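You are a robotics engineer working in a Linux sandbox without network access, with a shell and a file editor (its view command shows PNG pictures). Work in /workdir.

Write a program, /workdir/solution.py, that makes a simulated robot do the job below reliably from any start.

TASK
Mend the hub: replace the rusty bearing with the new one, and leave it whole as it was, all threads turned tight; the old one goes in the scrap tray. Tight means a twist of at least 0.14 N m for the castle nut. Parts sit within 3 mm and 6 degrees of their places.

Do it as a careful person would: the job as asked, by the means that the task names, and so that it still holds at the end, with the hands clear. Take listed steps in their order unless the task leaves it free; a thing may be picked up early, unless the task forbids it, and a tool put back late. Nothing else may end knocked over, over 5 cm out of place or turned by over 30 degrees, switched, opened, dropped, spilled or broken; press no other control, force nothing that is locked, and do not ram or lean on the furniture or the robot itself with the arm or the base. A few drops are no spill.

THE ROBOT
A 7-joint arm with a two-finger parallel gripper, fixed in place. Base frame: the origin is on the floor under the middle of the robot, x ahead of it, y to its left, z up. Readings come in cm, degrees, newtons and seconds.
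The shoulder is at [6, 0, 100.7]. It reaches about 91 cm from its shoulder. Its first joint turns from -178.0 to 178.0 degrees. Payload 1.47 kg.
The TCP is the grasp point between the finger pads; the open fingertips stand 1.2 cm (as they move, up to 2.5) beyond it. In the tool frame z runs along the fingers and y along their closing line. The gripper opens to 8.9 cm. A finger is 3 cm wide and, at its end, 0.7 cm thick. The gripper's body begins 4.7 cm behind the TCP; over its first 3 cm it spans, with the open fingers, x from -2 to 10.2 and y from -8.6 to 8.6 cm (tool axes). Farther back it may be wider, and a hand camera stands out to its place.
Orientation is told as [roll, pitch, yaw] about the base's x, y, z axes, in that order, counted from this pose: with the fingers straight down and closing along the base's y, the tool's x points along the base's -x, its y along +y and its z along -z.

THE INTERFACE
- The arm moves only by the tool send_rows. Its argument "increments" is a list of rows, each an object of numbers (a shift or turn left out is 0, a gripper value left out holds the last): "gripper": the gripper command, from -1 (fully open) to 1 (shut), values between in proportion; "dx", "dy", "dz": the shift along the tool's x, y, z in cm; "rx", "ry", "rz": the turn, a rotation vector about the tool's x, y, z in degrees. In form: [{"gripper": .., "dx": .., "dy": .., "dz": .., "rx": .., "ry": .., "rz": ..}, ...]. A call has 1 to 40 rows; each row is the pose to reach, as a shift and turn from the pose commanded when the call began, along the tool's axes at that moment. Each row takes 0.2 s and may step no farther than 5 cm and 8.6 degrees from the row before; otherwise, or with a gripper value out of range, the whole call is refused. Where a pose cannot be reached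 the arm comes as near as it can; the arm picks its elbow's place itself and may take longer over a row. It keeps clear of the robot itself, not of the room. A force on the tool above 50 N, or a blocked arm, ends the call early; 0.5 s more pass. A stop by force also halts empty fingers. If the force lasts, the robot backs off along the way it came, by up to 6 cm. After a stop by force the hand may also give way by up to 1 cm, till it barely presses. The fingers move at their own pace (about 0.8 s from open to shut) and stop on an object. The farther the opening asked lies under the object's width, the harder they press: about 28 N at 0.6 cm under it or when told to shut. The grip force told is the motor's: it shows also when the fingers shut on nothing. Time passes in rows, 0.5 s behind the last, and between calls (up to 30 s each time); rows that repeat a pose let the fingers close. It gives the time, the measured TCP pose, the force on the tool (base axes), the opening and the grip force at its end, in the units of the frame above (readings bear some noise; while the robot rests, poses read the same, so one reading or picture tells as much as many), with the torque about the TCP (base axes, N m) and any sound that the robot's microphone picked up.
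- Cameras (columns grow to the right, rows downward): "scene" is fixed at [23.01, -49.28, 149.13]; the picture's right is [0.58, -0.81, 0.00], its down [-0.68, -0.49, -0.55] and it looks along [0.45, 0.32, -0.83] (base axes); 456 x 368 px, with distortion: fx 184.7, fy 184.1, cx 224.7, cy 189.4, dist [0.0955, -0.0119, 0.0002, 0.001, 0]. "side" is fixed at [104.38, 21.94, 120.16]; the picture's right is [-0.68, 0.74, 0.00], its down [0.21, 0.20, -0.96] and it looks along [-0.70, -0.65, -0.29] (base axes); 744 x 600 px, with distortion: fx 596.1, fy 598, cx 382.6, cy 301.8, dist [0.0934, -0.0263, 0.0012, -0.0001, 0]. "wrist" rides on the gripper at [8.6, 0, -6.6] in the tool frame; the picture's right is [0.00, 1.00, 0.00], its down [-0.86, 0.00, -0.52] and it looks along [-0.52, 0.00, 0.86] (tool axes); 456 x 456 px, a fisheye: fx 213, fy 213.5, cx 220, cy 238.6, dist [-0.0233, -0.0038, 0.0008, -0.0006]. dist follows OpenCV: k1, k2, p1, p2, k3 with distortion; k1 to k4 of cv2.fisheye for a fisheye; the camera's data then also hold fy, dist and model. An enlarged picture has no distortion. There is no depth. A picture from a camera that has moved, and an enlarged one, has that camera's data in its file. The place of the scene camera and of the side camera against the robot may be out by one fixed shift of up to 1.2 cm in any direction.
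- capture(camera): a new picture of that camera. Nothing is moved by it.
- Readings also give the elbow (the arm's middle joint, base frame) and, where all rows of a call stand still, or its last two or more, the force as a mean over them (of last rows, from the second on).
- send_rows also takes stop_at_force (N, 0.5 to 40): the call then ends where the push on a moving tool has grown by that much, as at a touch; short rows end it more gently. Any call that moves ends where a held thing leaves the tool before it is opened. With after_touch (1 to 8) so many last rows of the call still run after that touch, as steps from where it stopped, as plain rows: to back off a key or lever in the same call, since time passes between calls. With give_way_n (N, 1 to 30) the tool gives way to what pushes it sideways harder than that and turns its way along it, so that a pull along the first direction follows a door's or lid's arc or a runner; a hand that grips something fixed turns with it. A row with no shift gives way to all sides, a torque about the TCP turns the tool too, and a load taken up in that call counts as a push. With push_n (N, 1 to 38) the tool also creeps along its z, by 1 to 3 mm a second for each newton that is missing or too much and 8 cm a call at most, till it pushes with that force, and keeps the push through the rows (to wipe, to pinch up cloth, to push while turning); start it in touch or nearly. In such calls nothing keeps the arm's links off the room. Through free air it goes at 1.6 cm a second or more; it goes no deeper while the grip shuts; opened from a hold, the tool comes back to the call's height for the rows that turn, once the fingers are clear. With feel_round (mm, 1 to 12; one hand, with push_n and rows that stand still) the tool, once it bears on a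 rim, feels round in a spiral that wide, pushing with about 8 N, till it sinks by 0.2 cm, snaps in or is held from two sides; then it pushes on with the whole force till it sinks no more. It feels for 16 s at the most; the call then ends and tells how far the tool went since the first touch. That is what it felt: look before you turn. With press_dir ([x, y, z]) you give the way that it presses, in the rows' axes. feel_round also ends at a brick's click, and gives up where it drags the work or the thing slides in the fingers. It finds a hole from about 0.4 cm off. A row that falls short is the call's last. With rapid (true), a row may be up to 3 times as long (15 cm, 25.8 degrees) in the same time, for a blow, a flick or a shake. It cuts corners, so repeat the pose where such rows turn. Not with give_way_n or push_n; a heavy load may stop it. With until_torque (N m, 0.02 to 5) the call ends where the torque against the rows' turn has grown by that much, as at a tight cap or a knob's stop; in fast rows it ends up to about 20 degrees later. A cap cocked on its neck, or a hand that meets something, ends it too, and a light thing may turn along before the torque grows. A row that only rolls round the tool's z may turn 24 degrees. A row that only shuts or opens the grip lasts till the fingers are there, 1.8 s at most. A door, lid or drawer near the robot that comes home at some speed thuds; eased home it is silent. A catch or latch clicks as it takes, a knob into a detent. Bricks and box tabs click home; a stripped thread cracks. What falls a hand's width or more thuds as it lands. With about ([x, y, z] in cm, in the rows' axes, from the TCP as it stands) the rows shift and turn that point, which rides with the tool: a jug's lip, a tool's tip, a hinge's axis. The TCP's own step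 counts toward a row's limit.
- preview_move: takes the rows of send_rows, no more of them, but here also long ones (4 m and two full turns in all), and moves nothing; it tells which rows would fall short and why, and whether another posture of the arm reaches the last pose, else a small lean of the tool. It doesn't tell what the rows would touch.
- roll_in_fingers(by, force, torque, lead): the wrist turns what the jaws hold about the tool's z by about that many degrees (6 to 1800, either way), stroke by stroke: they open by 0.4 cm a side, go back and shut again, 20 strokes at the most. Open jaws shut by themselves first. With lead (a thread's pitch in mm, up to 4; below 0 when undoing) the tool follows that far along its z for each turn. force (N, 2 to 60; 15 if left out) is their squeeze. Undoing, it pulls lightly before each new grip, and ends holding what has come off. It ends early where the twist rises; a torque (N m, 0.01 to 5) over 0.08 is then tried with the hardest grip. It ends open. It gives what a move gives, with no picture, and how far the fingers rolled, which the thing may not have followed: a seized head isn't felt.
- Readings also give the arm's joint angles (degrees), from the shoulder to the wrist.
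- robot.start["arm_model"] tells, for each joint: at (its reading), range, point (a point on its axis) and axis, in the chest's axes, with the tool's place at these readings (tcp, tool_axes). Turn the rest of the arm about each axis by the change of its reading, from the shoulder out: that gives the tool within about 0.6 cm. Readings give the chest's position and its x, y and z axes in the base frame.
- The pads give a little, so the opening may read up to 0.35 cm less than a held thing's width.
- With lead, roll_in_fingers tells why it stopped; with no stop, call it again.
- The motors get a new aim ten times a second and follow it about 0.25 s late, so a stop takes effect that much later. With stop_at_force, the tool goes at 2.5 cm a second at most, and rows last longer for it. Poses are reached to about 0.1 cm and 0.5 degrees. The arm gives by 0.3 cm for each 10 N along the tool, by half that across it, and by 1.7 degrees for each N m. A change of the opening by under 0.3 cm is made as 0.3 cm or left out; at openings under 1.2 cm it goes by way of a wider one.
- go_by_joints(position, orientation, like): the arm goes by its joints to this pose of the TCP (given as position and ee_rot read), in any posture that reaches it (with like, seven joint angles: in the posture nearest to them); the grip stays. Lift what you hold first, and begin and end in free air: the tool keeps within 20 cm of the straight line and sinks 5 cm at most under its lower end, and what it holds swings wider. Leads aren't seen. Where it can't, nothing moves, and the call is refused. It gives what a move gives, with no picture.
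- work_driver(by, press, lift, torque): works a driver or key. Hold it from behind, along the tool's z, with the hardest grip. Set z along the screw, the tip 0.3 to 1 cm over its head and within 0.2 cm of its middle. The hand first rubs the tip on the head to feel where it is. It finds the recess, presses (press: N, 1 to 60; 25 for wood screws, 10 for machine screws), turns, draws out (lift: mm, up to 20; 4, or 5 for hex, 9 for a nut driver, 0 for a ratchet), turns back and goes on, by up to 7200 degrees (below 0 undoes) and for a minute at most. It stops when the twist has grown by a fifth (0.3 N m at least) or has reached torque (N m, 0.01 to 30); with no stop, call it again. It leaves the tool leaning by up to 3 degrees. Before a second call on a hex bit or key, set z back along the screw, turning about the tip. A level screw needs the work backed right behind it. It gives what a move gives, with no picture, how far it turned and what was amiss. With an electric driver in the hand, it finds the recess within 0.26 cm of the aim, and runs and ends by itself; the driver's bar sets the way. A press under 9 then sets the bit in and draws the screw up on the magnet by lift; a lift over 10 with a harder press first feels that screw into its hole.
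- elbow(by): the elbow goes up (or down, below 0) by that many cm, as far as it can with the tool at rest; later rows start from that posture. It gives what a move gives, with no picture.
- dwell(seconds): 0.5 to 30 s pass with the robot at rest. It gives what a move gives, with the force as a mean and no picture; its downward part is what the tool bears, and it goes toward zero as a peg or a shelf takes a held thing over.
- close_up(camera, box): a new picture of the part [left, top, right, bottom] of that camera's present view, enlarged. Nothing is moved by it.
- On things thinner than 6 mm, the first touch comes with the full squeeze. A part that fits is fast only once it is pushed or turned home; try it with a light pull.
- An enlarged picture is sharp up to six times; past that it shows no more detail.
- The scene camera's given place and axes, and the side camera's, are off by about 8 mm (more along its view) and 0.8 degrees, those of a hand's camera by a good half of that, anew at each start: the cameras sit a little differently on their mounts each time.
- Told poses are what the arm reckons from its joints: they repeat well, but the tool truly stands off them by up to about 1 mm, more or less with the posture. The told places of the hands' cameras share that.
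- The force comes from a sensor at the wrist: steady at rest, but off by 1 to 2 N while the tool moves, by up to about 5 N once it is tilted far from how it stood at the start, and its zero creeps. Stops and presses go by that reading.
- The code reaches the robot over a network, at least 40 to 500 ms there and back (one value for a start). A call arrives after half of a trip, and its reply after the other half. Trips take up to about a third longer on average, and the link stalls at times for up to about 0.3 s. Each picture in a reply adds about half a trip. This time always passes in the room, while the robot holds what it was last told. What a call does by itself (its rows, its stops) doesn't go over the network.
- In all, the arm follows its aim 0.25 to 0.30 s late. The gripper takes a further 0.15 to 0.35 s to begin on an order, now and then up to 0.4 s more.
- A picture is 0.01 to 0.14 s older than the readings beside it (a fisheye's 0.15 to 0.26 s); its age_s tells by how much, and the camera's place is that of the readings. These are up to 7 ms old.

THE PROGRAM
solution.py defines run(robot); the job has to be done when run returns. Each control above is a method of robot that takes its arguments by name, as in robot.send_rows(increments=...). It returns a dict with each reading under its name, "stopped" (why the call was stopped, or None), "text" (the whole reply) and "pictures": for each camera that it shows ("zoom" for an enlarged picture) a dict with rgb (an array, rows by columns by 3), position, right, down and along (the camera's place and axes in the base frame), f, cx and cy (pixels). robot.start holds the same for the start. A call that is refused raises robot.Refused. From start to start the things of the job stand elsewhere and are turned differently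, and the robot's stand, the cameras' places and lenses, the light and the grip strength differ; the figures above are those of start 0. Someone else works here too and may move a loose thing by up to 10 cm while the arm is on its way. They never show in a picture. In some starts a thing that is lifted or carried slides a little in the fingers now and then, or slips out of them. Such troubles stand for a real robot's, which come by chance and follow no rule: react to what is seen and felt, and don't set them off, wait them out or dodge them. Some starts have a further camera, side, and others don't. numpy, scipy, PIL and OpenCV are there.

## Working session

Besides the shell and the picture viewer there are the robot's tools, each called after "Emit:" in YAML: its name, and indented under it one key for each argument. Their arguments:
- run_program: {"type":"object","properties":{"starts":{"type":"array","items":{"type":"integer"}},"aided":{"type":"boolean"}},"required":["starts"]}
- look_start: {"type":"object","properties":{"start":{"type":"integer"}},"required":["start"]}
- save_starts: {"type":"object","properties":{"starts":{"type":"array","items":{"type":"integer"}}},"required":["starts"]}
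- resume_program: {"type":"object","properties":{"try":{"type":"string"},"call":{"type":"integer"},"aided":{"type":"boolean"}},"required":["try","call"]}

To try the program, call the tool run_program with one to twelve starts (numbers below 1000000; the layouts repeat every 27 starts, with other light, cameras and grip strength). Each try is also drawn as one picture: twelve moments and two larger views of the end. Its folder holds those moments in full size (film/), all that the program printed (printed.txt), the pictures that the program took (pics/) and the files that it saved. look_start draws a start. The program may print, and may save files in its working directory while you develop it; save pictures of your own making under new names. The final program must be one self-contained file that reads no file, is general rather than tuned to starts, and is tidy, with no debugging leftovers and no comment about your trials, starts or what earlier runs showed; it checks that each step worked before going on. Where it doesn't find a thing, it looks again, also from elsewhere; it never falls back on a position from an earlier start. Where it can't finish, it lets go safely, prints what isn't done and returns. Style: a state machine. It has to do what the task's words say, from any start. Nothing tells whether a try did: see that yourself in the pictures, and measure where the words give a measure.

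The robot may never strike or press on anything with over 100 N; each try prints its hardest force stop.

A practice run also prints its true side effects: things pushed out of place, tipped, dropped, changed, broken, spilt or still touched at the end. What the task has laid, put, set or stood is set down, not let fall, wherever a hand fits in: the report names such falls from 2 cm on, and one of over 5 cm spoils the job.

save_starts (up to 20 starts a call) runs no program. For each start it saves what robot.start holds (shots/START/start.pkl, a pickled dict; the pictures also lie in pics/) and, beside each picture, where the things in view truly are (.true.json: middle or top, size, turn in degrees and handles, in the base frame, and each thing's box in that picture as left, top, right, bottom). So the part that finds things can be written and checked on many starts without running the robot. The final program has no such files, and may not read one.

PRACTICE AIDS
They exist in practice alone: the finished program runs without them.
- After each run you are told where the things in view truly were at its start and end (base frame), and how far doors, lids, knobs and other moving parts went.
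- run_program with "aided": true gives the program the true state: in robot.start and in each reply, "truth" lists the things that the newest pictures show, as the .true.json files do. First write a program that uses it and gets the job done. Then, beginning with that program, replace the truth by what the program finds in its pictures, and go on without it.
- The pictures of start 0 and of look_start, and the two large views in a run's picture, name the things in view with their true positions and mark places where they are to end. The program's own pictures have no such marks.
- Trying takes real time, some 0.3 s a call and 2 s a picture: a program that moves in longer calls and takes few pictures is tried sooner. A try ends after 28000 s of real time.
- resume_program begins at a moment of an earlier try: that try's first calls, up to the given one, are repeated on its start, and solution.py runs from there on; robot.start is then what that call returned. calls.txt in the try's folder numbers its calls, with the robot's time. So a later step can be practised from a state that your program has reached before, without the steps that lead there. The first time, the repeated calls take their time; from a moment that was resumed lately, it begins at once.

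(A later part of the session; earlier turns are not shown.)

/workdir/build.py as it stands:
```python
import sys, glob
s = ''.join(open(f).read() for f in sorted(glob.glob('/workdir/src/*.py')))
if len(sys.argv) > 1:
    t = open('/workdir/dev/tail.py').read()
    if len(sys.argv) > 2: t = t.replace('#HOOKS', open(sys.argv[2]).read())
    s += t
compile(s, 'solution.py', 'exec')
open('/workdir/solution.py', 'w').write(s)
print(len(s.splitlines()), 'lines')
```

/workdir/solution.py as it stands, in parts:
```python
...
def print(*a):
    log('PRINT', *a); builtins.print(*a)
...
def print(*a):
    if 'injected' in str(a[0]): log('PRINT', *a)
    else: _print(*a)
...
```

```bash
cd /workdir; cat dev/h_hub2.py; cat dev/tail.py; python build.py dev dev/h_hub2.py
```

```text
ATTEMPTS = 5
RATE = dict(cap=0.05, nut=0.05, brg=0.04)
MAXDROP = dict(cap=2, nut=2, brg=4)
RATE = dict(hub=0.0); MAXDROP = dict(hub=1)
def want(job, part, steps):
    return part is job.site.hub and job.hands.held_pose().tilt < 10 and len(steps) > 14 and np.linalg.norm(steps[-1][0][:2]) > 10
RNG = [None]; NDROP = collections.Counter()
_send = Arm.send
def send(self, steps, guard=None):
    job = J[0]
    if RNG[0] is None: RNG[0] = np.random.default_rng(int(self.first_view.rgb.sum()))
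    part = job and job.hands.held
    if part and self.held_width:
        k = SN[id(part.shape)]
        dist = np.linalg.norm(steps[-1][0]); high = part.lowest(job.hands.held_pose()) - job.site.bench.z
        if NDROP[k] < MAXDROP.get(k, 0) and want(job, part, steps):
            n = RNG[0].integers(3, 7)
            NDROP[k] += 1
            rows = [self.row(*s) for s in steps[:min(n + 2, 36)]]
            g = 1 - 2 * (self.held_width + 0.7) / FULL_OPENING
            for r in rows[n - 1:]: r['gripper'] = g
            rows += [rows[-1]] * 4
            self.note(self.robot.send_rows(increments=rows), resync=True)
            self.opening = self.held_width + 0.7
            p = job.hands.held_pose()
            self.note(self.robot.dwell(seconds=3)); self.robot.capture(camera='scene')
            t = min((TRUTH[n] for n in TN[id(part.shape)] if n in TRUTH and (k != 'brg' or n == part.name)), key=lambda t: 0, default={})
            print('DROP', part.name, 'from h %.1f r %.1f' % (part.lowest(p) - job.site.bench.z, apart(p.origin, job.site.bench.foot)), 'went', np.array(t.get('centre', [0, 0, 0])) - at_height(p.origin, job.site.bench.z), 'tilt', t.get('tilt'), 't', self.reply['t'])
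            raise Slipped('injected')
    return _send(self, steps, guard)
Arm.send = send
_print = print
def print(*a):
    if 'injected' in str(a[0]): log('PRINT', *a)
    else: _print(*a)
trace(Hands, 'tip_hub')
_p2 = print
SEEN = collections.Counter()
def print(*a):
    s = str(a[0])
    if s.startswith('Trouble'):
        SEEN[s] += 1
        if SEEN[s] > 1: return log('PRINT', *a)
        a = (s.split(':', 1)[0][13:30] + ':' + s.split(':', 1)[1][:70],)
    if s.startswith('Not done') or s.startswith('The hub'): a = (s[:40], list(SEEN.values()))
    _p2(*a)


# ================= development only
import re, time, pickle, builtins, traceback
DEV = dict(drop=None, save=True)
#OPTIONS
LOG = open('log.txt', 'w')
def log(*a): builtins.print(*a, file=LOG, flush=True)
def print(*a):
    log('PRINT', *a); builtins.print(*a)
np.set_printoptions(precision=2, suppress=True, linewidth=200)
TRUTH, SHOTS, J = {}, [], [None]
TN = {id(CAP): ['dust cap'], id(NUT): ['castle nut'], id(HUB): ['flanged hub body'], id(BEARING): ['rusty bearing', 'new bearing'],
      id(WASHER): ['spindle washer'], id(LOCK_WASHER): ['toothed lock washer'], id(OUTER_BEARING): ['outer bearing']}
SN = {id(CAP): 'cap', id(NUT): 'nut', id(HUB): 'hub', id(BEARING): 'brg', id(WASHER): 'washer', id(LOCK_WASHER): 'lock', id(OUTER_BEARING): 'outer', id(SPINDLE): 'spindle'}
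def short(r):
    t = r['text'].replace('\n', ' | ')
    t = re.sub(r'\| (chest position|chest axes|elbow|joints allow|picture)[^|]*', '', t)
    t = re.sub(r"the force on the tool changed by as much as was asked[^|]*", 'TOUCH', t)
    for a, b in (('position:', 'p'), ('ee_rot:', 'r'), ('wrist_force:', 'F'), ('wrist_torque:', 'T'), ('grip_width:', 'w'), ('finger_force:', 'ff'), ('mean force:', 'mF'), ('joint angles:', 'j'), (', ', ','), (' | ', ' ')): t = t.replace(a, b)
    return t
class Spy:
    def __init__(s, robot): s.r = robot; s.start = robot.start; s.Refused = robot.Refused; s.take(robot.start)
    def take(s, r):
        for t in r.get('truth') or []: TRUTH[t['name']] = t
    def __getattr__(s, name):
        def call(**kw):
            try: r = getattr(s.r, name)(**kw)
            except s.Refused as e:
                log('  REFUSED', name, e); raise
            s.take(r)
            if name == 'preview_move':
                if 'fall short' in r['text']: log('  preview:', r['text'][:160].replace('\n', ' '))
            elif name not in ('capture', 'close_up', 'dwell'):
                log('  ' + name[:4], len(kw.get('increments', [])), kw.get('stop_at_force', ''), short(r), ('miss %s' % (np.array(r['position']) - J[0].arm.position - J[0].arm.axes @ [kw['increments'][-1].get(k, 0) for k in ('dx', 'dy', 'dz')]) if name == 'send_rows' and not r['stopped'] else ''))
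            return r
        return call
def err(shape, pose):
    c = pose.point(shape.height / 2 * UP)
    ts = [TRUTH[n] for n in TN.get(id(shape), []) if n in TRUTH]
    if not ts: return ''
    t = min(ts, key=lambda t: np.linalg.norm(c - t['centre']))
    return 'err %s true tilt %s yaw %s' % (c - t['centre'], t['tilt'], t['yaw'])
_fit = fit
_best = best_of
def best_of(poses):
    p = _best(poses); note_fit('best', *p.dev, p); return p
def fit(views, shape, pose, freedoms, others=(), rounds=4):
    p = _fit(views, shape, pose, freedoms, others, rounds)
    who = traceback.extract_stack(limit=2)[0].name
    p.dev = (views, shape, pose, others)
    if who != '<genexpr>': note_fit(who, *p.dev, p)
    return p
def note_fit(who, views, shape, pose, others, p):
    log('    fit', who, SN[id(shape)], 's %.3f' % p.score, p.origin, 'moved', p.origin - pose.origin, 'tilt %.0f yaw %.0f' % (p.tilt, p.yaw), err(shape, p), '#%d' % getattr(views[0], 'n', -1))
    for v in views: v.fits = getattr(v, 'fits', []) + [(shape, p, others)]
def wrap_view(name):
    f = getattr(Arm, name)
    def g(self, *a):
        [o.edge_maps.clear() for o in SHOTS[-8:]]; v = f(self, *a); v.n = len(SHOTS); v.tag = STATE[0]; v.truth = dict(TRUTH); SHOTS.append(v); return v
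    setattr(Arm, name, g)
STATE = ['start']
wrap_view('close_view'); wrap_view('wide_view')
def trace(cls, name):
    f = getattr(cls, name)
    def g(self, *a, **k):
        if cls is Job and name in Job.STEPS: STATE[0] = name
        show = lambda x: x.name if isinstance(x, Part) else ('Pose%s' % x.origin if isinstance(x, Pose) else ('[%d]' % len(x) if isinstance(x, list) else ('' if callable(x) else str(x)[:60])))
        log('STATE' if cls is Job else ' >', name, *map(show, a), 't', J[0].arm.reply['t'] if J[0] else '')
        r = f(self, *a, **k)
        if name in ('choose_way', 'choose_place', 'descend', 'see_tray', 'likely_places', 'examine'): log(' <', name, r if name != 'likely_places' else np.array(r[:6]).round(1).tolist())
        if name == 'see_tray' and r: log('   tray', self.bench.tray.origin, self.bench.tray.yaw, TRUTH.get('scrap'))
        if name in ('calibrate', 'see_axis'): log('   foot', self.bench.foot, 'heading', self.heading, 'mount', self.arm.mount_error)
        return r
    setattr(cls, name, g)
for n in list(Job.STEPS) + ['recover']: trace(Job, n)
for n in 'calibrate survey see_tray see_axis search examine likely_places go_home look_from_above'.split(): trace(Site, n)
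for n in 'choose_way straddle pick lift descend release choose_place mount let_go'.split(): trace(Hands, n)
#HOOKS
def dump(job):
    ims = []
    for v in SHOTS:
        im = v.rgb.copy(); fits = getattr(v, 'fits', [])
        s = 300 / im.shape[0]; im = cv2.resize(im, None, fx=s, fy=s, interpolation=cv2.INTER_AREA)
        for sh in {id(f[0]) for f in fits}:
            shape, p, o = max((f for f in fits if id(f[0]) == sh), key=lambda f: f[1].score)
            for u, w in (v.project(visible_edges(v, shape, p, o)[0]) + 0.5) * s - 0.5: cv2.circle(im, (int(u * 16), int(w * 16)), 10, (255, 0, 255), -1, cv2.LINE_AA, 4)
        cv2.putText(im, '%d %s %s' % (v.n, v.tag, '%.2f' % max(f[1].score for f in fits) if fits else ''), (3, 13), 0, 0.42, (0, 255, 255), 1)
        ims.append(cv2.imencode('.jpg', im[:, :, ::-1])[1].tobytes())
    data = dict(ims=ims)
    if job.site.bench: data.update(heights=job.site.bench.heights(job.site.placed()), foot=job.site.bench.foot, heading=job.site.heading, bench_rgb=job.site.bench_rgb)
    if DEV['save']:
        data['views'] = [dict(png=cv2.imencode('.jpg', v.rgb, [cv2.IMWRITE_JPEG_QUALITY, 97, cv2.IMWRITE_JPEG_SAMPLING_FACTOR, cv2.IMWRITE_JPEG_SAMPLING_FACTOR_444])[1].tobytes(), tag=v.tag, truth=v.truth,
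                              fits=[(SN[id(sh)], p.origin, p.axes, p.score) for sh, p, o in getattr(v, 'fits', [])],
                              state={k: x for k, x in v.__dict__.items() if k not in ('rgb', 'lab', 'edge_maps', 'fits', 'truth')}) for v in SHOTS]
    pickle.dump(data, open('shots.pkl', 'wb'))
def run(robot):
    t0 = time.process_time()
    job = J[0] = Job(Spy(robot))
    try: job.run()
    except Exception:
        log(traceback.format_exc()); builtins.print(traceback.format_exc()[-600:])
    import resource; log('END rss', resource.getrusage(0).ru_maxrss // 1024, 't', job.arm.reply['t'], 'cpu', round(time.process_time() - t0), 'views', len(SHOTS))
    dump(job)
1980 lines
```

Emit:
run_program:
  starts: [4,6,8,18,20,22]
  aided: true

```text
start 4: the program ran to its end; ended at 3949 s after 2635 calls; force stops 0; side effects: none; picture: runs/058_start4/film.png
truly, at the start (base frame, cm): new bearing middle [35.8, -45.8, 74.8], turned 92.0 degrees; flanged hub body middle [62.2, -33.9, 80.6], turned -135.0 degrees; dust cap middle [62.2, -33.9, 85.5], turned -135.0 degrees; scrap top [49.2, -53.6, 74.4], turned -132.0 degrees; finned cylinder middle [36.8, -22.6, 77.3], turned -45.0 degrees
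truly, at the end (base frame, cm): new bearing middle [62.3, -33.9, 78.2], turned 92.0 degrees; flanged hub body middle [62.3, -34.0, 80.6], turned -135.0 degrees; outer bearing middle [62.3, -34.0, 84.0], turned -48.0 degrees; spindle washer middle [62.3, -33.9, 85.0], turned -146.0 degrees; castle nut middle [69.3, -21.5, 74.8], turned 45.0 degrees; dust cap middle [48.3, -34.9, 76.2], turned -135.0 degrees; rusty bearing middle [49.4, -53.6, 75.2], turned -133.0 degrees; scrap top [49.2, -53.6, 74.4], turned -132.0 degrees; finned cylinder middle [36.8, -22.6, 77.3], turned -45.0 degrees; copper head gasket middle [63.7, -1.4, 74.1], turned -125.0 degrees
DROP hub from h 14.4 r 5.5 went [-8.05 12.96  3.85] tilt 132 t 393.2
putting the outer: the toothed washer was not found
Not done: putting the outer bearing and  [1, 24]

start 6: the program ran to its end; ended at 653 s after 274 calls; force stops 0; side effects: none; picture: runs/058_start6/film.png
truly, at the start (base frame, cm): new bearing middle [65.6, 17.2, 74.8], turned -65.0 degrees; flanged hub body middle [63.0, 30.0, 80.6], turned -90.0 degrees; dust cap middle [63.0, 30.0, 85.5], turned -90.0 degrees; scrap top [58.9, 5.8, 74.4], turned 85.0 degrees
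truly, at the end (base frame, cm): new bearing middle [65.6, 17.2, 74.8], turned -65.0 degrees; flanged hub body middle [42.3, 37.8, 77.9], turned -109.0 degrees; outer bearing middle [38.9, 35.8, 74.8], turned -92.0 degrees; spindle washer middle [39.2, 31.8, 74.1], turned -45.0 degrees; toothed lock washer middle [41.5, 31.5, 74.3], turned -96.0 degrees; castle nut middle [54.3, 23.4, 74.8], turned 90.0 degrees; dust cap middle [72.1, 8.9, 76.2], turned -90.0 degrees; rusty bearing middle [63.0, 29.9, 78.2], turned -88.0 degrees; scrap top [58.9, 5.8, 74.4], turned 85.0 degrees; finned cylinder middle [37.0, 20.0, 77.3], turned 0.0 degrees; copper head gasket middle [41.0, 54.0, 74.1], turned -80.0 degrees
DROP hub from h 14.4 r 4.8 went [ 4.56 -1.58 17.81] tilt 0 t 404.3
lifting the hub o: the fingers were stopped above the hub
Not done: lifting the hub off; laying th [1, 4]

start 8: the program ran to its end; ended at 522 s after 223 calls; force stops 0; side effects: none; picture: runs/058_start8/film.png
truly, at the start (base frame, cm): new bearing middle [48.8, 1.0, 74.8], turned 144.0 degrees; flanged hub body middle [63.0, 20.0, 80.6], turned -90.0 degrees; dust cap middle [63.0, 20.0, 85.5], turned -90.0 degrees; scrap top [64.8, -10.7, 74.4], turned -63.0 degrees; copper head gasket middle [41.0, 44.0, 74.1], turned -80.0 degrees; finned cylinder middle [37.0, 10.0, 77.3], turned 0.0 degrees
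truly, at the end (base frame, cm): new bearing middle [48.8, 1.0, 74.8], turned 144.0 degrees; flanged hub body middle [37.3, 24.0, 77.9], turned -76.0 degrees; outer bearing middle [35.1, 30.6, 74.8], turned -75.0 degrees; toothed lock washer middle [32.1, 26.0, 74.1], turned -103.0 degrees; castle nut middle [53.8, 10.5, 74.8], turned 90.0 degrees; dust cap middle [62.6, 35.5, 76.2], turned -90.0 degrees; rusty bearing middle [63.0, 20.0, 78.2], turned -103.0 degrees; scrap top [64.8, -10.7, 74.4], turned -63.0 degrees; finned cylinder middle [37.0, 10.0, 77.3], turned 0.0 degrees; copper head gasket middle [41.0, 44.0, 74.1], turned -80.0 degrees
DROP hub from h 14.5 r 4.8 went [-21.13   2.26   3.9 ] tilt 132 t 410.5
lifting the hub o: the hub would be tipped off the bench
Not done: lifting the hub off; laying th [1, 4]

start 18: the program ran to its end; ended at 1819 s after 1000 calls; force stops 0; side effects: none; picture: runs/058_start18/film.png
truly, at the start (base frame, cm): new bearing middle [48.1, -7.6, 74.8], turned -155.0 degrees; flanged hub body middle [63.0, 25.0, 80.6], turned -90.0 degrees; dust cap middle [63.0, 25.0, 85.5], turned -90.0 degrees; scrap top [64.3, 1.1, 74.4], turned -131.0 degrees; finned cylinder middle [37.0, 15.0, 77.3], turned 0.0 degrees
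truly, at the end (base frame, cm): new bearing middle [63.0, 25.0, 78.2], turned -156.0 degrees; flanged hub body middle [63.0, 25.0, 80.6], turned 90.0 degrees; dust cap middle [63.0, 25.0, 85.5], turned -91.0 degrees; rusty bearing middle [64.2, 1.1, 75.2], turned -119.0 degrees; scrap top [64.3, 1.1, 74.4], turned -131.0 degrees; finned cylinder middle [37.0, 15.0, 77.3], turned 0.0 degrees; copper head gasket middle [41.0, 49.0, 74.1], turned -80.0 degrees
DROP hub from h 14.5 r 3.8 went [-14.94   6.14   3.91] tilt 132 t 396.9
lifting the hub o: the hub is not where it was set down
putting the outer: the fingers did not close on the toothed washer
The hub is mended. [1, 2, 1]

start 20: the program ran to its end; ended at 568 s after 220 calls; force stops 0; side effects: th lock on the floor; picture: runs/058_start20/film.png
truly, at the start (base frame, cm): new bearing middle [47.6, -2.3, 74.8], turned 4.0 degrees; flanged hub body middle [63.0, 20.0, 80.6], turned -90.0 degrees; dust cap middle [63.0, 20.0, 85.5], turned -90.0 degrees; scrap top [60.9, 2.3, 74.4], turned 101.0 degrees; finned cylinder middle [37.0, 10.0, 77.3], turned 0.0 degrees; scrap tray middle [60.9, 2.3, 75.5], turned 101.0 degrees
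truly, at the end (base frame, cm): new bearing middle [47.6, -2.3, 74.8], turned 4.0 degrees; flanged hub body middle [38.0, 21.2, 77.9], turned -55.0 degrees; spindle washer middle [31.3, 26.1, 74.1], turned -111.0 degrees; castle nut middle [63.0, 34.1, 74.8], turned 90.0 degrees; dust cap middle [72.1, 8.9, 76.2], turned -90.0 degrees; rusty bearing middle [63.0, 20.0, 78.2], turned -89.0 degrees; scrap top [60.9, 2.3, 74.4], turned 101.0 degrees; finned cylinder middle [36.4, 9.5, 77.3], turned 0.0 degrees; copper head gasket middle [41.0, 44.0, 74.1], turned -80.0 degrees; scrap tray middle [60.9, 2.3, 75.5], turned 101.0 degrees
DROP hub from h 14.4 r 4.8 went [-20.33  -0.41   4.11] tilt 134 t 446.8
lifting the hub o: the hub would be tipped off the bench
Not done: lifting the hub off; laying th [1, 4]

start 22: the program ran to its end; ended at 3173 s after 2397 calls; force stops 0; side effects: none; picture: runs/058_start22/film.png
truly, at the start (base frame, cm): new bearing middle [55.9, -32.7, 74.8], turned 122.0 degrees; flanged hub body middle [69.3, -26.9, 80.6], turned -135.0 degrees; dust cap middle [69.3, -26.9, 85.5], turned -135.0 degrees; scrap top [49.9, -47.3, 74.4], turned -118.0 degrees; finned cylinder middle [43.8, -15.6, 77.3], turned -45.0 degrees
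truly, at the end (base frame, cm): new bearing middle [69.3, -26.8, 78.2], turned 77.0 degrees; flanged hub body middle [69.2, -26.8, 80.6], turned -135.0 degrees; outer bearing middle [69.3, -26.8, 84.0], turned -90.0 degrees; spindle washer middle [69.4, -26.9, 85.0], turned -70.0 degrees; toothed lock washer middle [84.1, -22.5, 74.1], turned -167.0 degrees; castle nut middle [60.2, -38.3, 74.8], turned 45.0 degrees; dust cap middle [37.8, -29.9, 76.2], turned -135.0 degrees; rusty bearing middle [49.8, -47.3, 75.2], turned -92.0 degrees; scrap top [49.9, -47.3, 74.4], turned -118.0 degrees; finned cylinder middle [43.8, -15.6, 77.3], turned -45.0 degrees; copper head gasket middle [70.7, 5.7, 74.1], turned -125.0 degrees
DROP hub from h 14.4 r 4.9 went [-9.6  10.02  3.21] tilt 180 t 415.0
lifting the hub o: the hub cannot be set upright
putting the outer: the part slipped out of the fingers
putting the outer: the toothed washer is out of reach
Not done: putting the outer bearing and  [1, 1, 1, 23]
```

```bash
cd /workdir; python build.py; awk 'length>120' solution.py | wc -l; python -m pyflakes solution.py 2>&1 | head; python - <<'E'
import re,ast,collections
s=open('solution.py').read()
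t=ast.parse(s)
names=collections.Counter(re.findall(r'[A-Za-z_][A-Za-z_0-9]*',s))
for n in ast.walk(t):
    if isinstance(n,(ast.FunctionDef,ast.ClassDef)) and names[n.name]<2: print('unused def',n.name)
    if isinstance(n,ast.Name) and isinstance(n.ctx,ast.Store) and names[n.id]<2: print('unused name',n.id)
    if isinstance(n,ast.Attribute) and isinstance(n.ctx,ast.Store) and names[n.attr]<2: print('unused attr',n.attr)
E
grep -n -i -E "open\(|truth|trial|debug|start [0-9]|pickle|imwrite" solution.py; cp solution.py dev/solution_v1.py
```

```text
1830 lines
0
python3.13: No module named pyflakes
```

Emit:
run_program:
  starts: [124,125,126,127,128,129,130,131]

```text
start 124: the program ran to its end; ended at 995 s after 479 calls; force stops 0; side effects: none; picture: runs/059_start124/film.png
truly, at the start (base frame, cm): new bearing middle [50.1, -47.4, 74.8], turned 62.0 degrees; flanged hub body middle [62.2, -41.0, 80.6], turned -135.0 degrees; dust cap middle [62.2, -41.0, 85.5], turned -135.0 degrees; scrap top [31.0, -52.5, 74.4], turned 135.0 degrees; finned cylinder middle [36.8, -29.7, 77.3], turned -45.0 degrees
truly, at the end (base frame, cm): new bearing middle [62.3, -41.0, 78.2], turned 108.0 degrees; flanged hub body middle [62.3, -41.0, 80.6], turned -135.0 degrees; dust cap middle [62.3, -41.0, 85.5], turned -134.0 degrees; rusty bearing middle [31.3, -52.6, 75.2], turned -134.0 degrees; scrap top [31.0, -52.5, 74.4], turned 135.0 degrees; finned cylinder middle [36.8, -29.7, 77.3], turned -45.0 degrees; copper head gasket middle [63.7, -8.4, 74.1], turned -125.0 degrees
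The hub is mended.

start 125: the program ran to its end; ended at 984 s after 480 calls; force stops 0; side effects: none; picture: runs/059_start125/film.png
truly, at the start (base frame, cm): new bearing middle [45.9, -41.7, 74.8], turned 106.0 degrees; flanged hub body middle [65.8, -30.4, 80.6], turned -135.0 degrees; dust cap middle [65.8, -30.4, 85.5], turned -135.0 degrees; scrap top [58.8, -47.3, 74.4], turned -127.0 degrees
truly, at the end (base frame, cm): new bearing middle [65.8, -30.4, 78.2], turned 106.0 degrees; flanged hub body middle [65.8, -30.4, 80.6], turned -135.0 degrees; dust cap middle [65.8, -30.4, 85.5], turned -135.0 degrees; rusty bearing middle [58.8, -47.4, 75.2], turned -135.0 degrees; scrap top [58.8, -47.3, 74.4], turned -127.0 degrees; finned cylinder middle [40.3, -19.1, 77.3], turned -45.0 degrees; copper head gasket middle [67.2, 2.2, 74.1], turned -125.0 degrees
The hub is mended.

start 126: the program ran to its end; ended at 1060 s after 495 calls; force stops 0; side effects: none; picture: runs/059_start126/film.png
truly, at the start (base frame, cm): new bearing middle [48.1, -7.6, 74.8], turned -155.0 degrees; flanged hub body middle [63.0, 25.0, 80.6], turned -90.0 degrees; dust cap middle [63.0, 25.0, 85.5], turned -90.0 degrees; scrap top [64.3, 1.1, 74.4], turned -131.0 degrees; finned cylinder middle [37.0, 15.0, 77.3], turned 0.0 degrees; copper head gasket middle [41.0, 49.0, 74.1], turned -80.0 degrees; scrap tray middle [64.3, 1.1, 75.5], turned -131.0 degrees
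truly, at the end (base frame, cm): new bearing middle [63.0, 25.0, 78.2], turned -154.0 degrees; flanged hub body middle [63.1, 25.0, 80.6], turned -91.0 degrees; dust cap middle [63.1, 25.0, 85.5], turned -103.0 degrees; rusty bearing middle [64.4, 1.2, 75.2], turned -119.0 degrees; scrap top [64.3, 1.1, 74.4], turned -131.0 degrees; finned cylinder middle [37.0, 15.0, 77.3], turned 0.0 degrees; copper head gasket middle [41.0, 49.0, 74.1], turned -80.0 degrees
The hub is mended.

start 127: the program ran to its end; ended at 1080 s after 522 calls; force stops 0; side effects: none; picture: runs/059_start127/film.png
truly, at the start (base frame, cm): new bearing middle [52.8, 7.1, 74.8], turned 33.0 degrees; flanged hub body middle [63.0, 20.0, 80.6], turned -90.0 degrees; dust cap middle [63.0, 20.0, 85.5], turned -90.0 degrees; scrap top [64.7, -3.6, 74.4], turned -175.0 degrees
truly, at the end (base frame, cm): new bearing middle [63.0, 20.0, 78.2], turned -45.0 degrees; flanged hub body middle [63.0, 20.0, 80.6], turned -93.0 degrees; dust cap middle [63.0, 20.0, 85.5], turned -152.0 degrees; rusty bearing middle [64.7, -3.5, 75.2], turned -179.0 degrees; scrap top [64.7, -3.6, 74.4], turned -175.0 degrees; finned cylinder middle [37.0, 10.0, 77.3], turned 0.0 degrees; copper head gasket middle [41.0, 44.0, 74.1], turned -80.0 degrees
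The hub is mended.

start 128: the program ran to its end; ended at 1127 s after 485 calls; force stops 0; side effects: none; picture: runs/059_start128/film.png
truly, at the start (base frame, cm): new bearing middle [47.6, -2.3, 74.8], turned 3.0 degrees; flanged hub body middle [63.0, 20.0, 80.6], turned -90.0 degrees; dust cap middle [63.0, 20.0, 85.5], turned -90.0 degrees; scrap top [60.9, 2.3, 74.4], turned 101.0 degrees
truly, at the end (base frame, cm): new bearing middle [63.0, 20.0, 78.2], turned -24.0 degrees; flanged hub body middle [63.1, 20.0, 80.6], turned -91.0 degrees; dust cap middle [63.1, 20.0, 85.5], turned -91.0 degrees; rusty bearing middle [61.0, 2.4, 75.2], turned -90.0 degrees; scrap top [60.9, 2.3, 74.4], turned 101.0 degrees; finned cylinder middle [37.0, 10.0, 77.3], turned 0.0 degrees; copper head gasket middle [41.0, 44.0, 74.1], turned -80.0 degrees; scrap tray middle [60.9, 2.3, 75.5], turned 101.0 degrees
The hub is mended.

start 129: the program ran to its end; ended at 1079 s after 485 calls; force stops 0; side effects: none; picture: runs/059_start129/film.png
truly, at the start (base frame, cm): new bearing middle [48.9, 3.4, 74.8], turned -52.0 degrees; flanged hub body middle [63.0, 15.0, 80.6], turned -90.0 degrees; dust cap middle [63.0, 15.0, 85.5], turned -90.0 degrees; scrap top [60.7, -10.2, 74.4], turned -4.0 degrees; copper head gasket middle [41.0, 39.0, 74.1], turned -80.0 degrees; finned cylinder middle [37.0, 5.0, 77.3], turned 0.0 degrees
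truly, at the end (base frame, cm): new bearing middle [63.0, 15.0, 78.2], turned -142.0 degrees; flanged hub body middle [63.0, 15.1, 80.6], turned -91.0 degrees; dust cap middle [63.0, 15.1, 85.5], turned -90.0 degrees; rusty bearing middle [60.7, -10.2, 75.2], turned 1.0 degrees; scrap top [60.7, -10.2, 74.4], turned -4.0 degrees; finned cylinder middle [37.0, 5.0, 77.3], turned 0.0 degrees; copper head gasket middle [41.0, 39.0, 74.1], turned -80.0 degrees
The hub is mended.

start 130: the program ran to its end; ended at 1091 s after 483 calls; force stops 0; side effects: none; picture: runs/059_start130/film.png
truly, at the start (base frame, cm): new bearing middle [55.9, -32.7, 74.8], turned 122.0 degrees; flanged hub body middle [69.3, -26.9, 80.6], turned -135.0 degrees; dust cap middle [69.3, -26.9, 85.5], turned -135.0 degrees; scrap top [49.9, -47.3, 74.4], turned -118.0 degrees; finned cylinder middle [43.8, -15.6, 77.3], turned -45.0 degrees
truly, at the end (base frame, cm): new bearing middle [69.3, -26.9, 78.2], turned 92.0 degrees; flanged hub body middle [69.3, -26.8, 80.6], turned -136.0 degrees; dust cap middle [69.3, -26.8, 85.5], turned -136.0 degrees; rusty bearing middle [49.9, -47.3, 75.2], turned -106.0 degrees; scrap top [49.9, -47.3, 74.4], turned -118.0 degrees; finned cylinder middle [43.8, -15.6, 77.3], turned -45.0 degrees; copper head gasket middle [70.7, 5.7, 74.1], turned -125.0 degrees
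The hub is mended.

start 131: the program ran to its end; ended at 1057 s after 509 calls; force stops 0; side effects: none; picture: runs/059_start131/film.png
truly, at the start (base frame, cm): new bearing middle [49.9, -30.4, 74.8], turned 164.0 degrees; flanged hub body middle [58.7, -37.5, 80.6], turned -135.0 degrees; dust cap middle [58.7, -37.5, 85.5], turned -135.0 degrees; scrap top [47.4, -55.3, 74.4], turned 145.0 degrees; finned cylinder middle [33.2, -26.2, 77.3], turned -45.0 degrees
truly, at the end (base frame, cm): new bearing middle [58.7, -37.5, 78.2], turned -151.0 degrees; flanged hub body middle [58.7, -37.6, 80.6], turned -136.0 degrees; dust cap middle [58.7, -37.6, 85.5], turned -135.0 degrees; rusty bearing middle [47.8, -55.4, 75.2], turned -134.0 degrees; scrap top [47.4, -55.3, 74.4], turned 145.0 degrees; finned cylinder middle [33.2, -26.2, 77.3], turned -45.0 degrees; copper head gasket middle [60.1, -4.9, 74.1], turned -125.0 degrees
Trouble with lifting the hub off: the part slipped out of the fingers
The hub is mended.
```

View /workdir/runs/059_start131/film.png

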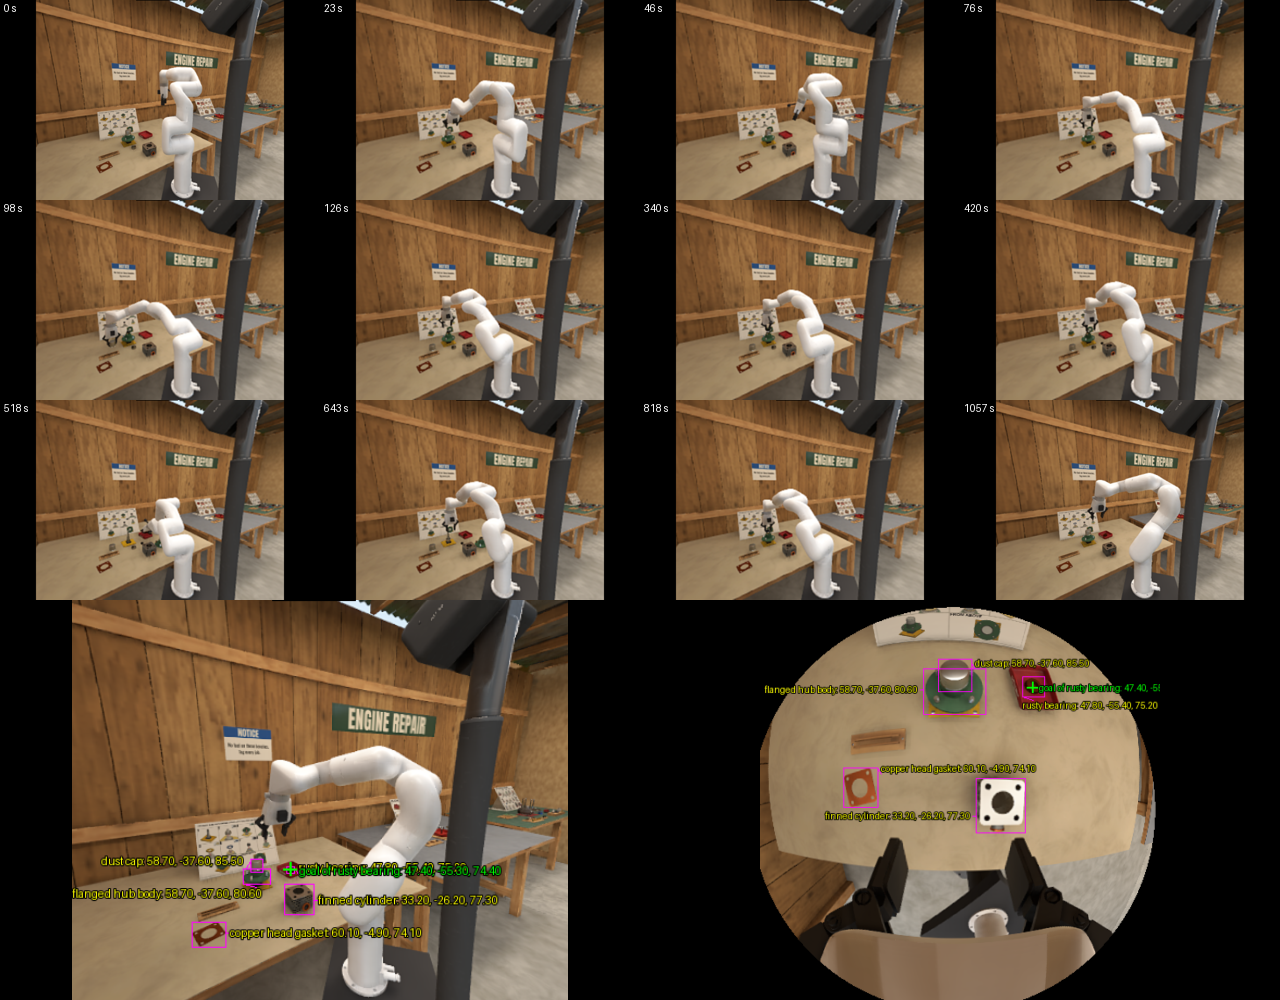

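Emit:
run_program:
  starts: [132,133,134,135,136,137,138,139,140,141]

```text
start 132: the program ran to its end; ended at 1453 s after 701 calls; force stops 0; side effects: none; picture: runs/060_start132/film.png
truly, at the start (base frame, cm): new bearing middle [51.1, -48.3, 74.8], turned -43.0 degrees; flanged hub body middle [58.7, -37.5, 80.6], turned -135.0 degrees; dust cap middle [58.7, -37.5, 85.5], turned -135.0 degrees; scrap top [35.2, -53.3, 74.4], turned -156.0 degrees; finned cylinder middle [33.2, -26.2, 77.3], turned -45.0 degrees; copper head gasket middle [60.1, -4.9, 74.1], turned -125.0 degrees
truly, at the end (base frame, cm): new bearing middle [58.7, -37.5, 78.2], turned -56.0 degrees; flanged hub body middle [58.7, -37.6, 80.6], turned -132.0 degrees; dust cap middle [58.7, -37.6, 85.5], turned -125.0 degrees; rusty bearing middle [27.3, -45.3, 75.2], turned -168.0 degrees; scrap top [27.1, -45.4, 74.4], turned -86.0 degrees; finned cylinder middle [33.2, -26.2, 77.3], turned -45.0 degrees; copper head gasket middle [60.1, -4.9, 74.1], turned -125.0 degrees; scrap tray middle [27.1, -45.4, 75.5], turned -86.0 degrees
Trouble with laying the rusty bearing in the scrap tray: the part slipped out of the fingers
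Trouble with laying the rusty bearing in the scrap tray: the fingers were stopped above the rusty bearing
Trouble with laying the rusty bearing in the scrap tray: the fingers were stopped above the rusty bearing
Trouble with laying the rusty bearing in the scrap tray: the fingers were stopped above the rusty bearing
Trouble with laying the rusty bearing in the scrap tray: the fingers were stopped above the rusty bearing
Trouble with laying the rusty bearing in the scrap tray: the fingers were stopped above the rusty bearing
The hub is mended.

start 133: the program ran to its end; ended at 1123 s after 485 calls; force stops 0; side effects: none; picture: runs/060_start133/film.png
truly, at the start (base frame, cm): new bearing middle [53.8, -17.4, 74.8], turned -36.0 degrees; flanged hub body middle [65.8, -30.4, 80.6], turned -135.0 degrees; dust cap middle [65.8, -30.4, 85.5], turned -135.0 degrees; scrap top [50.1, -45.8, 74.4], turned -165.0 degrees
truly, at the end (base frame, cm): new bearing middle [65.8, -30.4, 78.2], turned 8.0 degrees; flanged hub body middle [65.9, -30.4, 80.6], turned -136.0 degrees; dust cap middle [65.9, -30.4, 85.5], turned -135.0 degrees; rusty bearing middle [50.1, -45.7, 75.2], turned -165.0 degrees; scrap top [50.1, -45.8, 74.4], turned -165.0 degrees; finned cylinder middle [40.3, -19.1, 77.3], turned -45.0 degrees; copper head gasket middle [67.2, 2.2, 74.1], turned -125.0 degrees
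The hub is mended.

start 134: the program ran to its end; ended at 1156 s after 481 calls; force stops 0; side effects: none; picture: runs/060_start134/film.png
truly, at the start (base frame, cm): new bearing middle [67.7, 5.7, 74.8], turned 29.0 degrees; flanged hub body middle [68.0, 25.0, 80.6], turned -90.0 degrees; dust cap middle [68.0, 25.0, 85.5], turned -90.0 degrees; scrap top [59.3, -7.2, 74.4], turned -93.0 degrees; finned cylinder middle [42.0, 15.0, 77.3], turned 0.0 degrees
truly, at the end (base frame, cm): new bearing middle [68.0, 24.9, 78.2], turned 44.0 degrees; flanged hub body middle [68.0, 24.9, 80.6], turned -90.0 degrees; dust cap middle [68.0, 24.9, 85.5], turned -89.0 degrees; rusty bearing middle [59.4, -7.1, 75.2], turned -86.0 degrees; scrap top [59.3, -7.2, 74.4], turned -93.0 degrees; finned cylinder middle [42.0, 15.0, 77.3], turned 0.0 degrees; copper head gasket middle [46.0, 49.0, 74.1], turned -80.0 degrees
The hub is mended.

start 135: the program ran to its end; ended at 1479 s after 795 calls; force stops 0; side effects: none; picture: runs/060_start135/film.png
truly, at the start (base frame, cm): new bearing middle [46.5, -39.4, 74.8], turned -29.0 degrees; flanged hub body middle [62.2, -41.0, 80.6], turned -135.0 degrees; dust cap middle [62.2, -41.0, 85.5], turned -135.0 degrees; scrap top [49.9, -55.8, 74.4], turned -151.0 degrees
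truly, at the end (base frame, cm): new bearing middle [46.5, -39.4, 74.8], turned -29.0 degrees; flanged hub body middle [52.9, -20.5, 77.2], turned -135.0 degrees; outer bearing middle [53.0, -20.6, 80.6], turned -135.0 degrees; spindle washer middle [53.1, -20.6, 81.6], turned -135.0 degrees; toothed lock washer middle [53.1, -20.6, 81.9], turned -135.0 degrees; castle nut middle [25.6, -46.3, 74.8], turned 165.0 degrees; dust cap middle [23.8, -41.1, 76.2], turned -157.0 degrees; rusty bearing middle [4.8, -56.7, 76.2], turned 1.0 degrees; scrap top [22.2, -47.4, 77.2], turned -142.0 degrees; finned cylinder middle [36.8, -29.7, 77.3], turned -45.0 degrees; copper head gasket middle [63.7, -8.4, 74.1], turned -125.0 degrees; scrap tray middle [22.0, -47.7, 78.2], turned -142.0 degrees
Trouble with laying the rusty bearing in the scrap tray: the part slipped out of the fingers
Trouble with laying the rusty bearing in the scrap tray: something is under the rusty bearing
Trouble with laying the rusty bearing in the scrap tray: the rusty bearing was not found
Trouble with laying the rusty bearing in the scrap tray: the rusty bearing was not found
Trouble with laying the rusty bearing in the scrap tray: the rusty bearing was not found
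Trouble with laying the rusty bearing in the scrap tray: the rusty bearing was not found
Trouble with laying the rusty bearing in the scrap tray: the rusty bearing was not found
Trouble with laying the rusty bearing in the scrap tray: the rusty bearing was not found
Not done: laying the rusty bearing in the scrap tray; seating the new bearing; putting the hub back; putting the outer bearing and the washers back; putting the castle nut back; tightening the castle nut; pressing the dust cap on; making sure that the rusty bearing is still in the tray

start 136: the program ran to its end; ended at 1011 s after 472 calls; force stops 0; side effects: none; picture: runs/060_start136/film.png
truly, at the start (base frame, cm): new bearing middle [47.9, 24.8, 74.8], turned -8.0 degrees; flanged hub body middle [63.0, 25.0, 80.6], turned -90.0 degrees; dust cap middle [63.0, 25.0, 85.5], turned -90.0 degrees; scrap top [59.1, 4.2, 74.4], turned -163.0 degrees; finned cylinder middle [37.0, 15.0, 77.3], turned 0.0 degrees; scrap tray middle [59.1, 4.2, 75.5], turned -163.0 degrees
truly, at the end (base frame, cm): new bearing middle [63.1, 25.0, 78.2], turned 37.0 degrees; flanged hub body middle [63.1, 25.0, 80.6], turned -90.0 degrees; dust cap middle [63.1, 25.0, 85.5], turned -91.0 degrees; rusty bearing middle [59.0, 4.2, 75.2], turned -149.0 degrees; scrap top [59.1, 4.2, 74.4], turned -163.0 degrees; finned cylinder middle [37.0, 15.0, 77.3], turned 0.0 degrees; copper head gasket middle [41.0, 49.0, 74.1], turned -80.0 degrees; scrap tray middle [59.1, 4.2, 75.5], turned -163.0 degrees
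The hub is mended.

start 137: the program ran to its end; ended at 1064 s after 483 calls; force stops 0; side effects: none; picture: runs/060_start137/film.png
truly, at the start (base frame, cm): new bearing middle [56.4, -12.6, 74.8], turned 94.0 degrees; flanged hub body middle [63.0, 5.0, 80.6], turned -90.0 degrees; dust cap middle [63.0, 5.0, 85.5], turned -90.0 degrees; scrap top [68.1, -23.1, 74.4], turned -99.0 degrees; copper head gasket middle [41.0, 29.0, 74.1], turned -80.0 degrees; finned cylinder middle [37.0, -5.0, 77.3], turned 0.0 degrees
truly, at the end (base frame, cm): new bearing middle [63.0, 5.0, 78.2], turned 64.0 degrees; flanged hub body middle [63.0, 5.0, 80.6], turned -90.0 degrees; dust cap middle [63.0, 5.0, 85.5], turned -90.0 degrees; rusty bearing middle [68.3, -23.1, 75.2], turned -89.0 degrees; scrap top [68.1, -23.1, 74.4], turned -99.0 degrees; finned cylinder middle [37.0, -5.0, 77.3], turned 0.0 degrees; copper head gasket middle [41.0, 29.0, 74.1], turned -80.0 degrees
The hub is mended.

start 138: the program ran to its end; ended at 1062 s after 497 calls; force stops 0; side effects: none; picture: runs/060_start138/film.png
truly, at the start (base frame, cm): new bearing middle [45.3, -53.9, 74.8], turned 53.0 degrees; flanged hub body middle [58.7, -44.5, 80.6], turned -135.0 degrees; dust cap middle [58.7, -44.5, 85.5], turned -135.0 degrees; scrap top [33.1, -60.2, 74.4], turned -139.0 degrees; finned cylinder middle [33.2, -33.3, 77.3], turned -45.0 degrees; copper head gasket middle [60.1, -12.0, 74.1], turned -125.0 degrees
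truly, at the end (base frame, cm): new bearing middle [58.7, -44.5, 78.2], turned 114.0 degrees; flanged hub body middle [58.7, -44.5, 80.6], turned -135.0 degrees; dust cap middle [58.7, -44.5, 85.5], turned -134.0 degrees; rusty bearing middle [33.3, -60.3, 75.2], turned -136.0 degrees; scrap top [33.1, -60.2, 74.4], turned -139.0 degrees; finned cylinder middle [33.2, -33.3, 77.3], turned -45.0 degrees; copper head gasket middle [60.1, -12.0, 74.1], turned -125.0 degrees
The hub is mended.

start 139: the program ran to its end; ended at 1097 s after 480 calls; force stops 0; side effects: none; picture: runs/060_start139/film.png
truly, at the start (base frame, cm): new bearing middle [35.8, -45.8, 74.8], turned 92.0 degrees; flanged hub body middle [62.2, -33.9, 80.6], turned -135.0 degrees; dust cap middle [62.2, -33.9, 85.5], turned -135.0 degrees; scrap top [49.2, -53.6, 74.4], turned -132.0 degrees; finned cylinder middle [36.8, -22.6, 77.3], turned -45.0 degrees; scrap tray middle [49.2, -53.6, 75.5], turned -132.0 degrees
truly, at the end (base frame, cm): new bearing middle [62.3, -33.9, 78.2], turned 91.0 degrees; flanged hub body middle [62.3, -34.0, 80.6], turned -135.0 degrees; dust cap middle [62.3, -34.0, 85.5], turned -135.0 degrees; rusty bearing middle [49.3, -53.6, 75.2], turned -135.0 degrees; scrap top [49.2, -53.6, 74.4], turned -132.0 degrees; finned cylinder middle [36.8, -22.6, 77.3], turned -45.0 degrees; copper head gasket middle [63.7, -1.4, 74.1], turned -125.0 degrees
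The hub is mended.

start 140: the program ran to its end; ended at 1157 s after 471 calls; force stops 0; side effects: none; picture: runs/060_start140/film.png
truly, at the start (base frame, cm): new bearing middle [55.9, -35.7, 74.8], turned -148.0 degrees; flanged hub body middle [65.8, -30.4, 80.6], turned -135.0 degrees; dust cap middle [65.8, -30.4, 85.5], turned -135.0 degrees; scrap top [44.4, -42.9, 74.4], turned -145.0 degrees; finned cylinder middle [40.3, -19.1, 77.3], turned -45.0 degrees
truly, at the end (base frame, cm): new bearing middle [65.8, -30.4, 78.2], turned -103.0 degrees; flanged hub body middle [65.9, -30.4, 80.6], turned -136.0 degrees; dust cap middle [65.9, -30.4, 85.5], turned -136.0 degrees; rusty bearing middle [44.5, -42.7, 75.2], turned -133.0 degrees; scrap top [44.4, -42.9, 74.4], turned -145.0 degrees; finned cylinder middle [40.3, -19.1, 77.3], turned -45.0 degrees; copper head gasket middle [67.2, 2.2, 74.1], turned -125.0 degrees
The hub is mended.

start 141: the program ran to its end; ended at 999 s after 488 calls; force stops 0; side effects: none; picture: runs/060_start141/film.png
truly, at the start (base frame, cm): new bearing middle [65.6, 17.2, 74.8], turned -65.0 degrees; flanged hub body middle [63.0, 30.0, 80.6], turned -90.0 degrees; dust cap middle [63.0, 30.0, 85.5], turned -90.0 degrees; scrap top [58.9, 5.8, 74.4], turned 85.0 degrees; scrap tray middle [58.9, 5.8, 75.5], turned 85.0 degrees; finned cylinder middle [37.0, 20.0, 77.3], turned 0.0 degrees
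truly, at the end (base frame, cm): new bearing middle [63.0, 30.0, 78.2], turned -35.0 degrees; flanged hub body middle [63.1, 30.0, 80.6], turned -90.0 degrees; dust cap middle [63.1, 30.0, 85.5], turned -77.0 degrees; rusty bearing middle [59.0, 5.8, 75.2], turned -89.0 degrees; scrap top [58.9, 5.8, 74.4], turned 85.0 degrees; finned cylinder middle [37.0, 20.0, 77.3], turned 0.0 degrees; copper head gasket middle [41.0, 54.0, 74.1], turned -80.0 degrees
The hub is mended.
```

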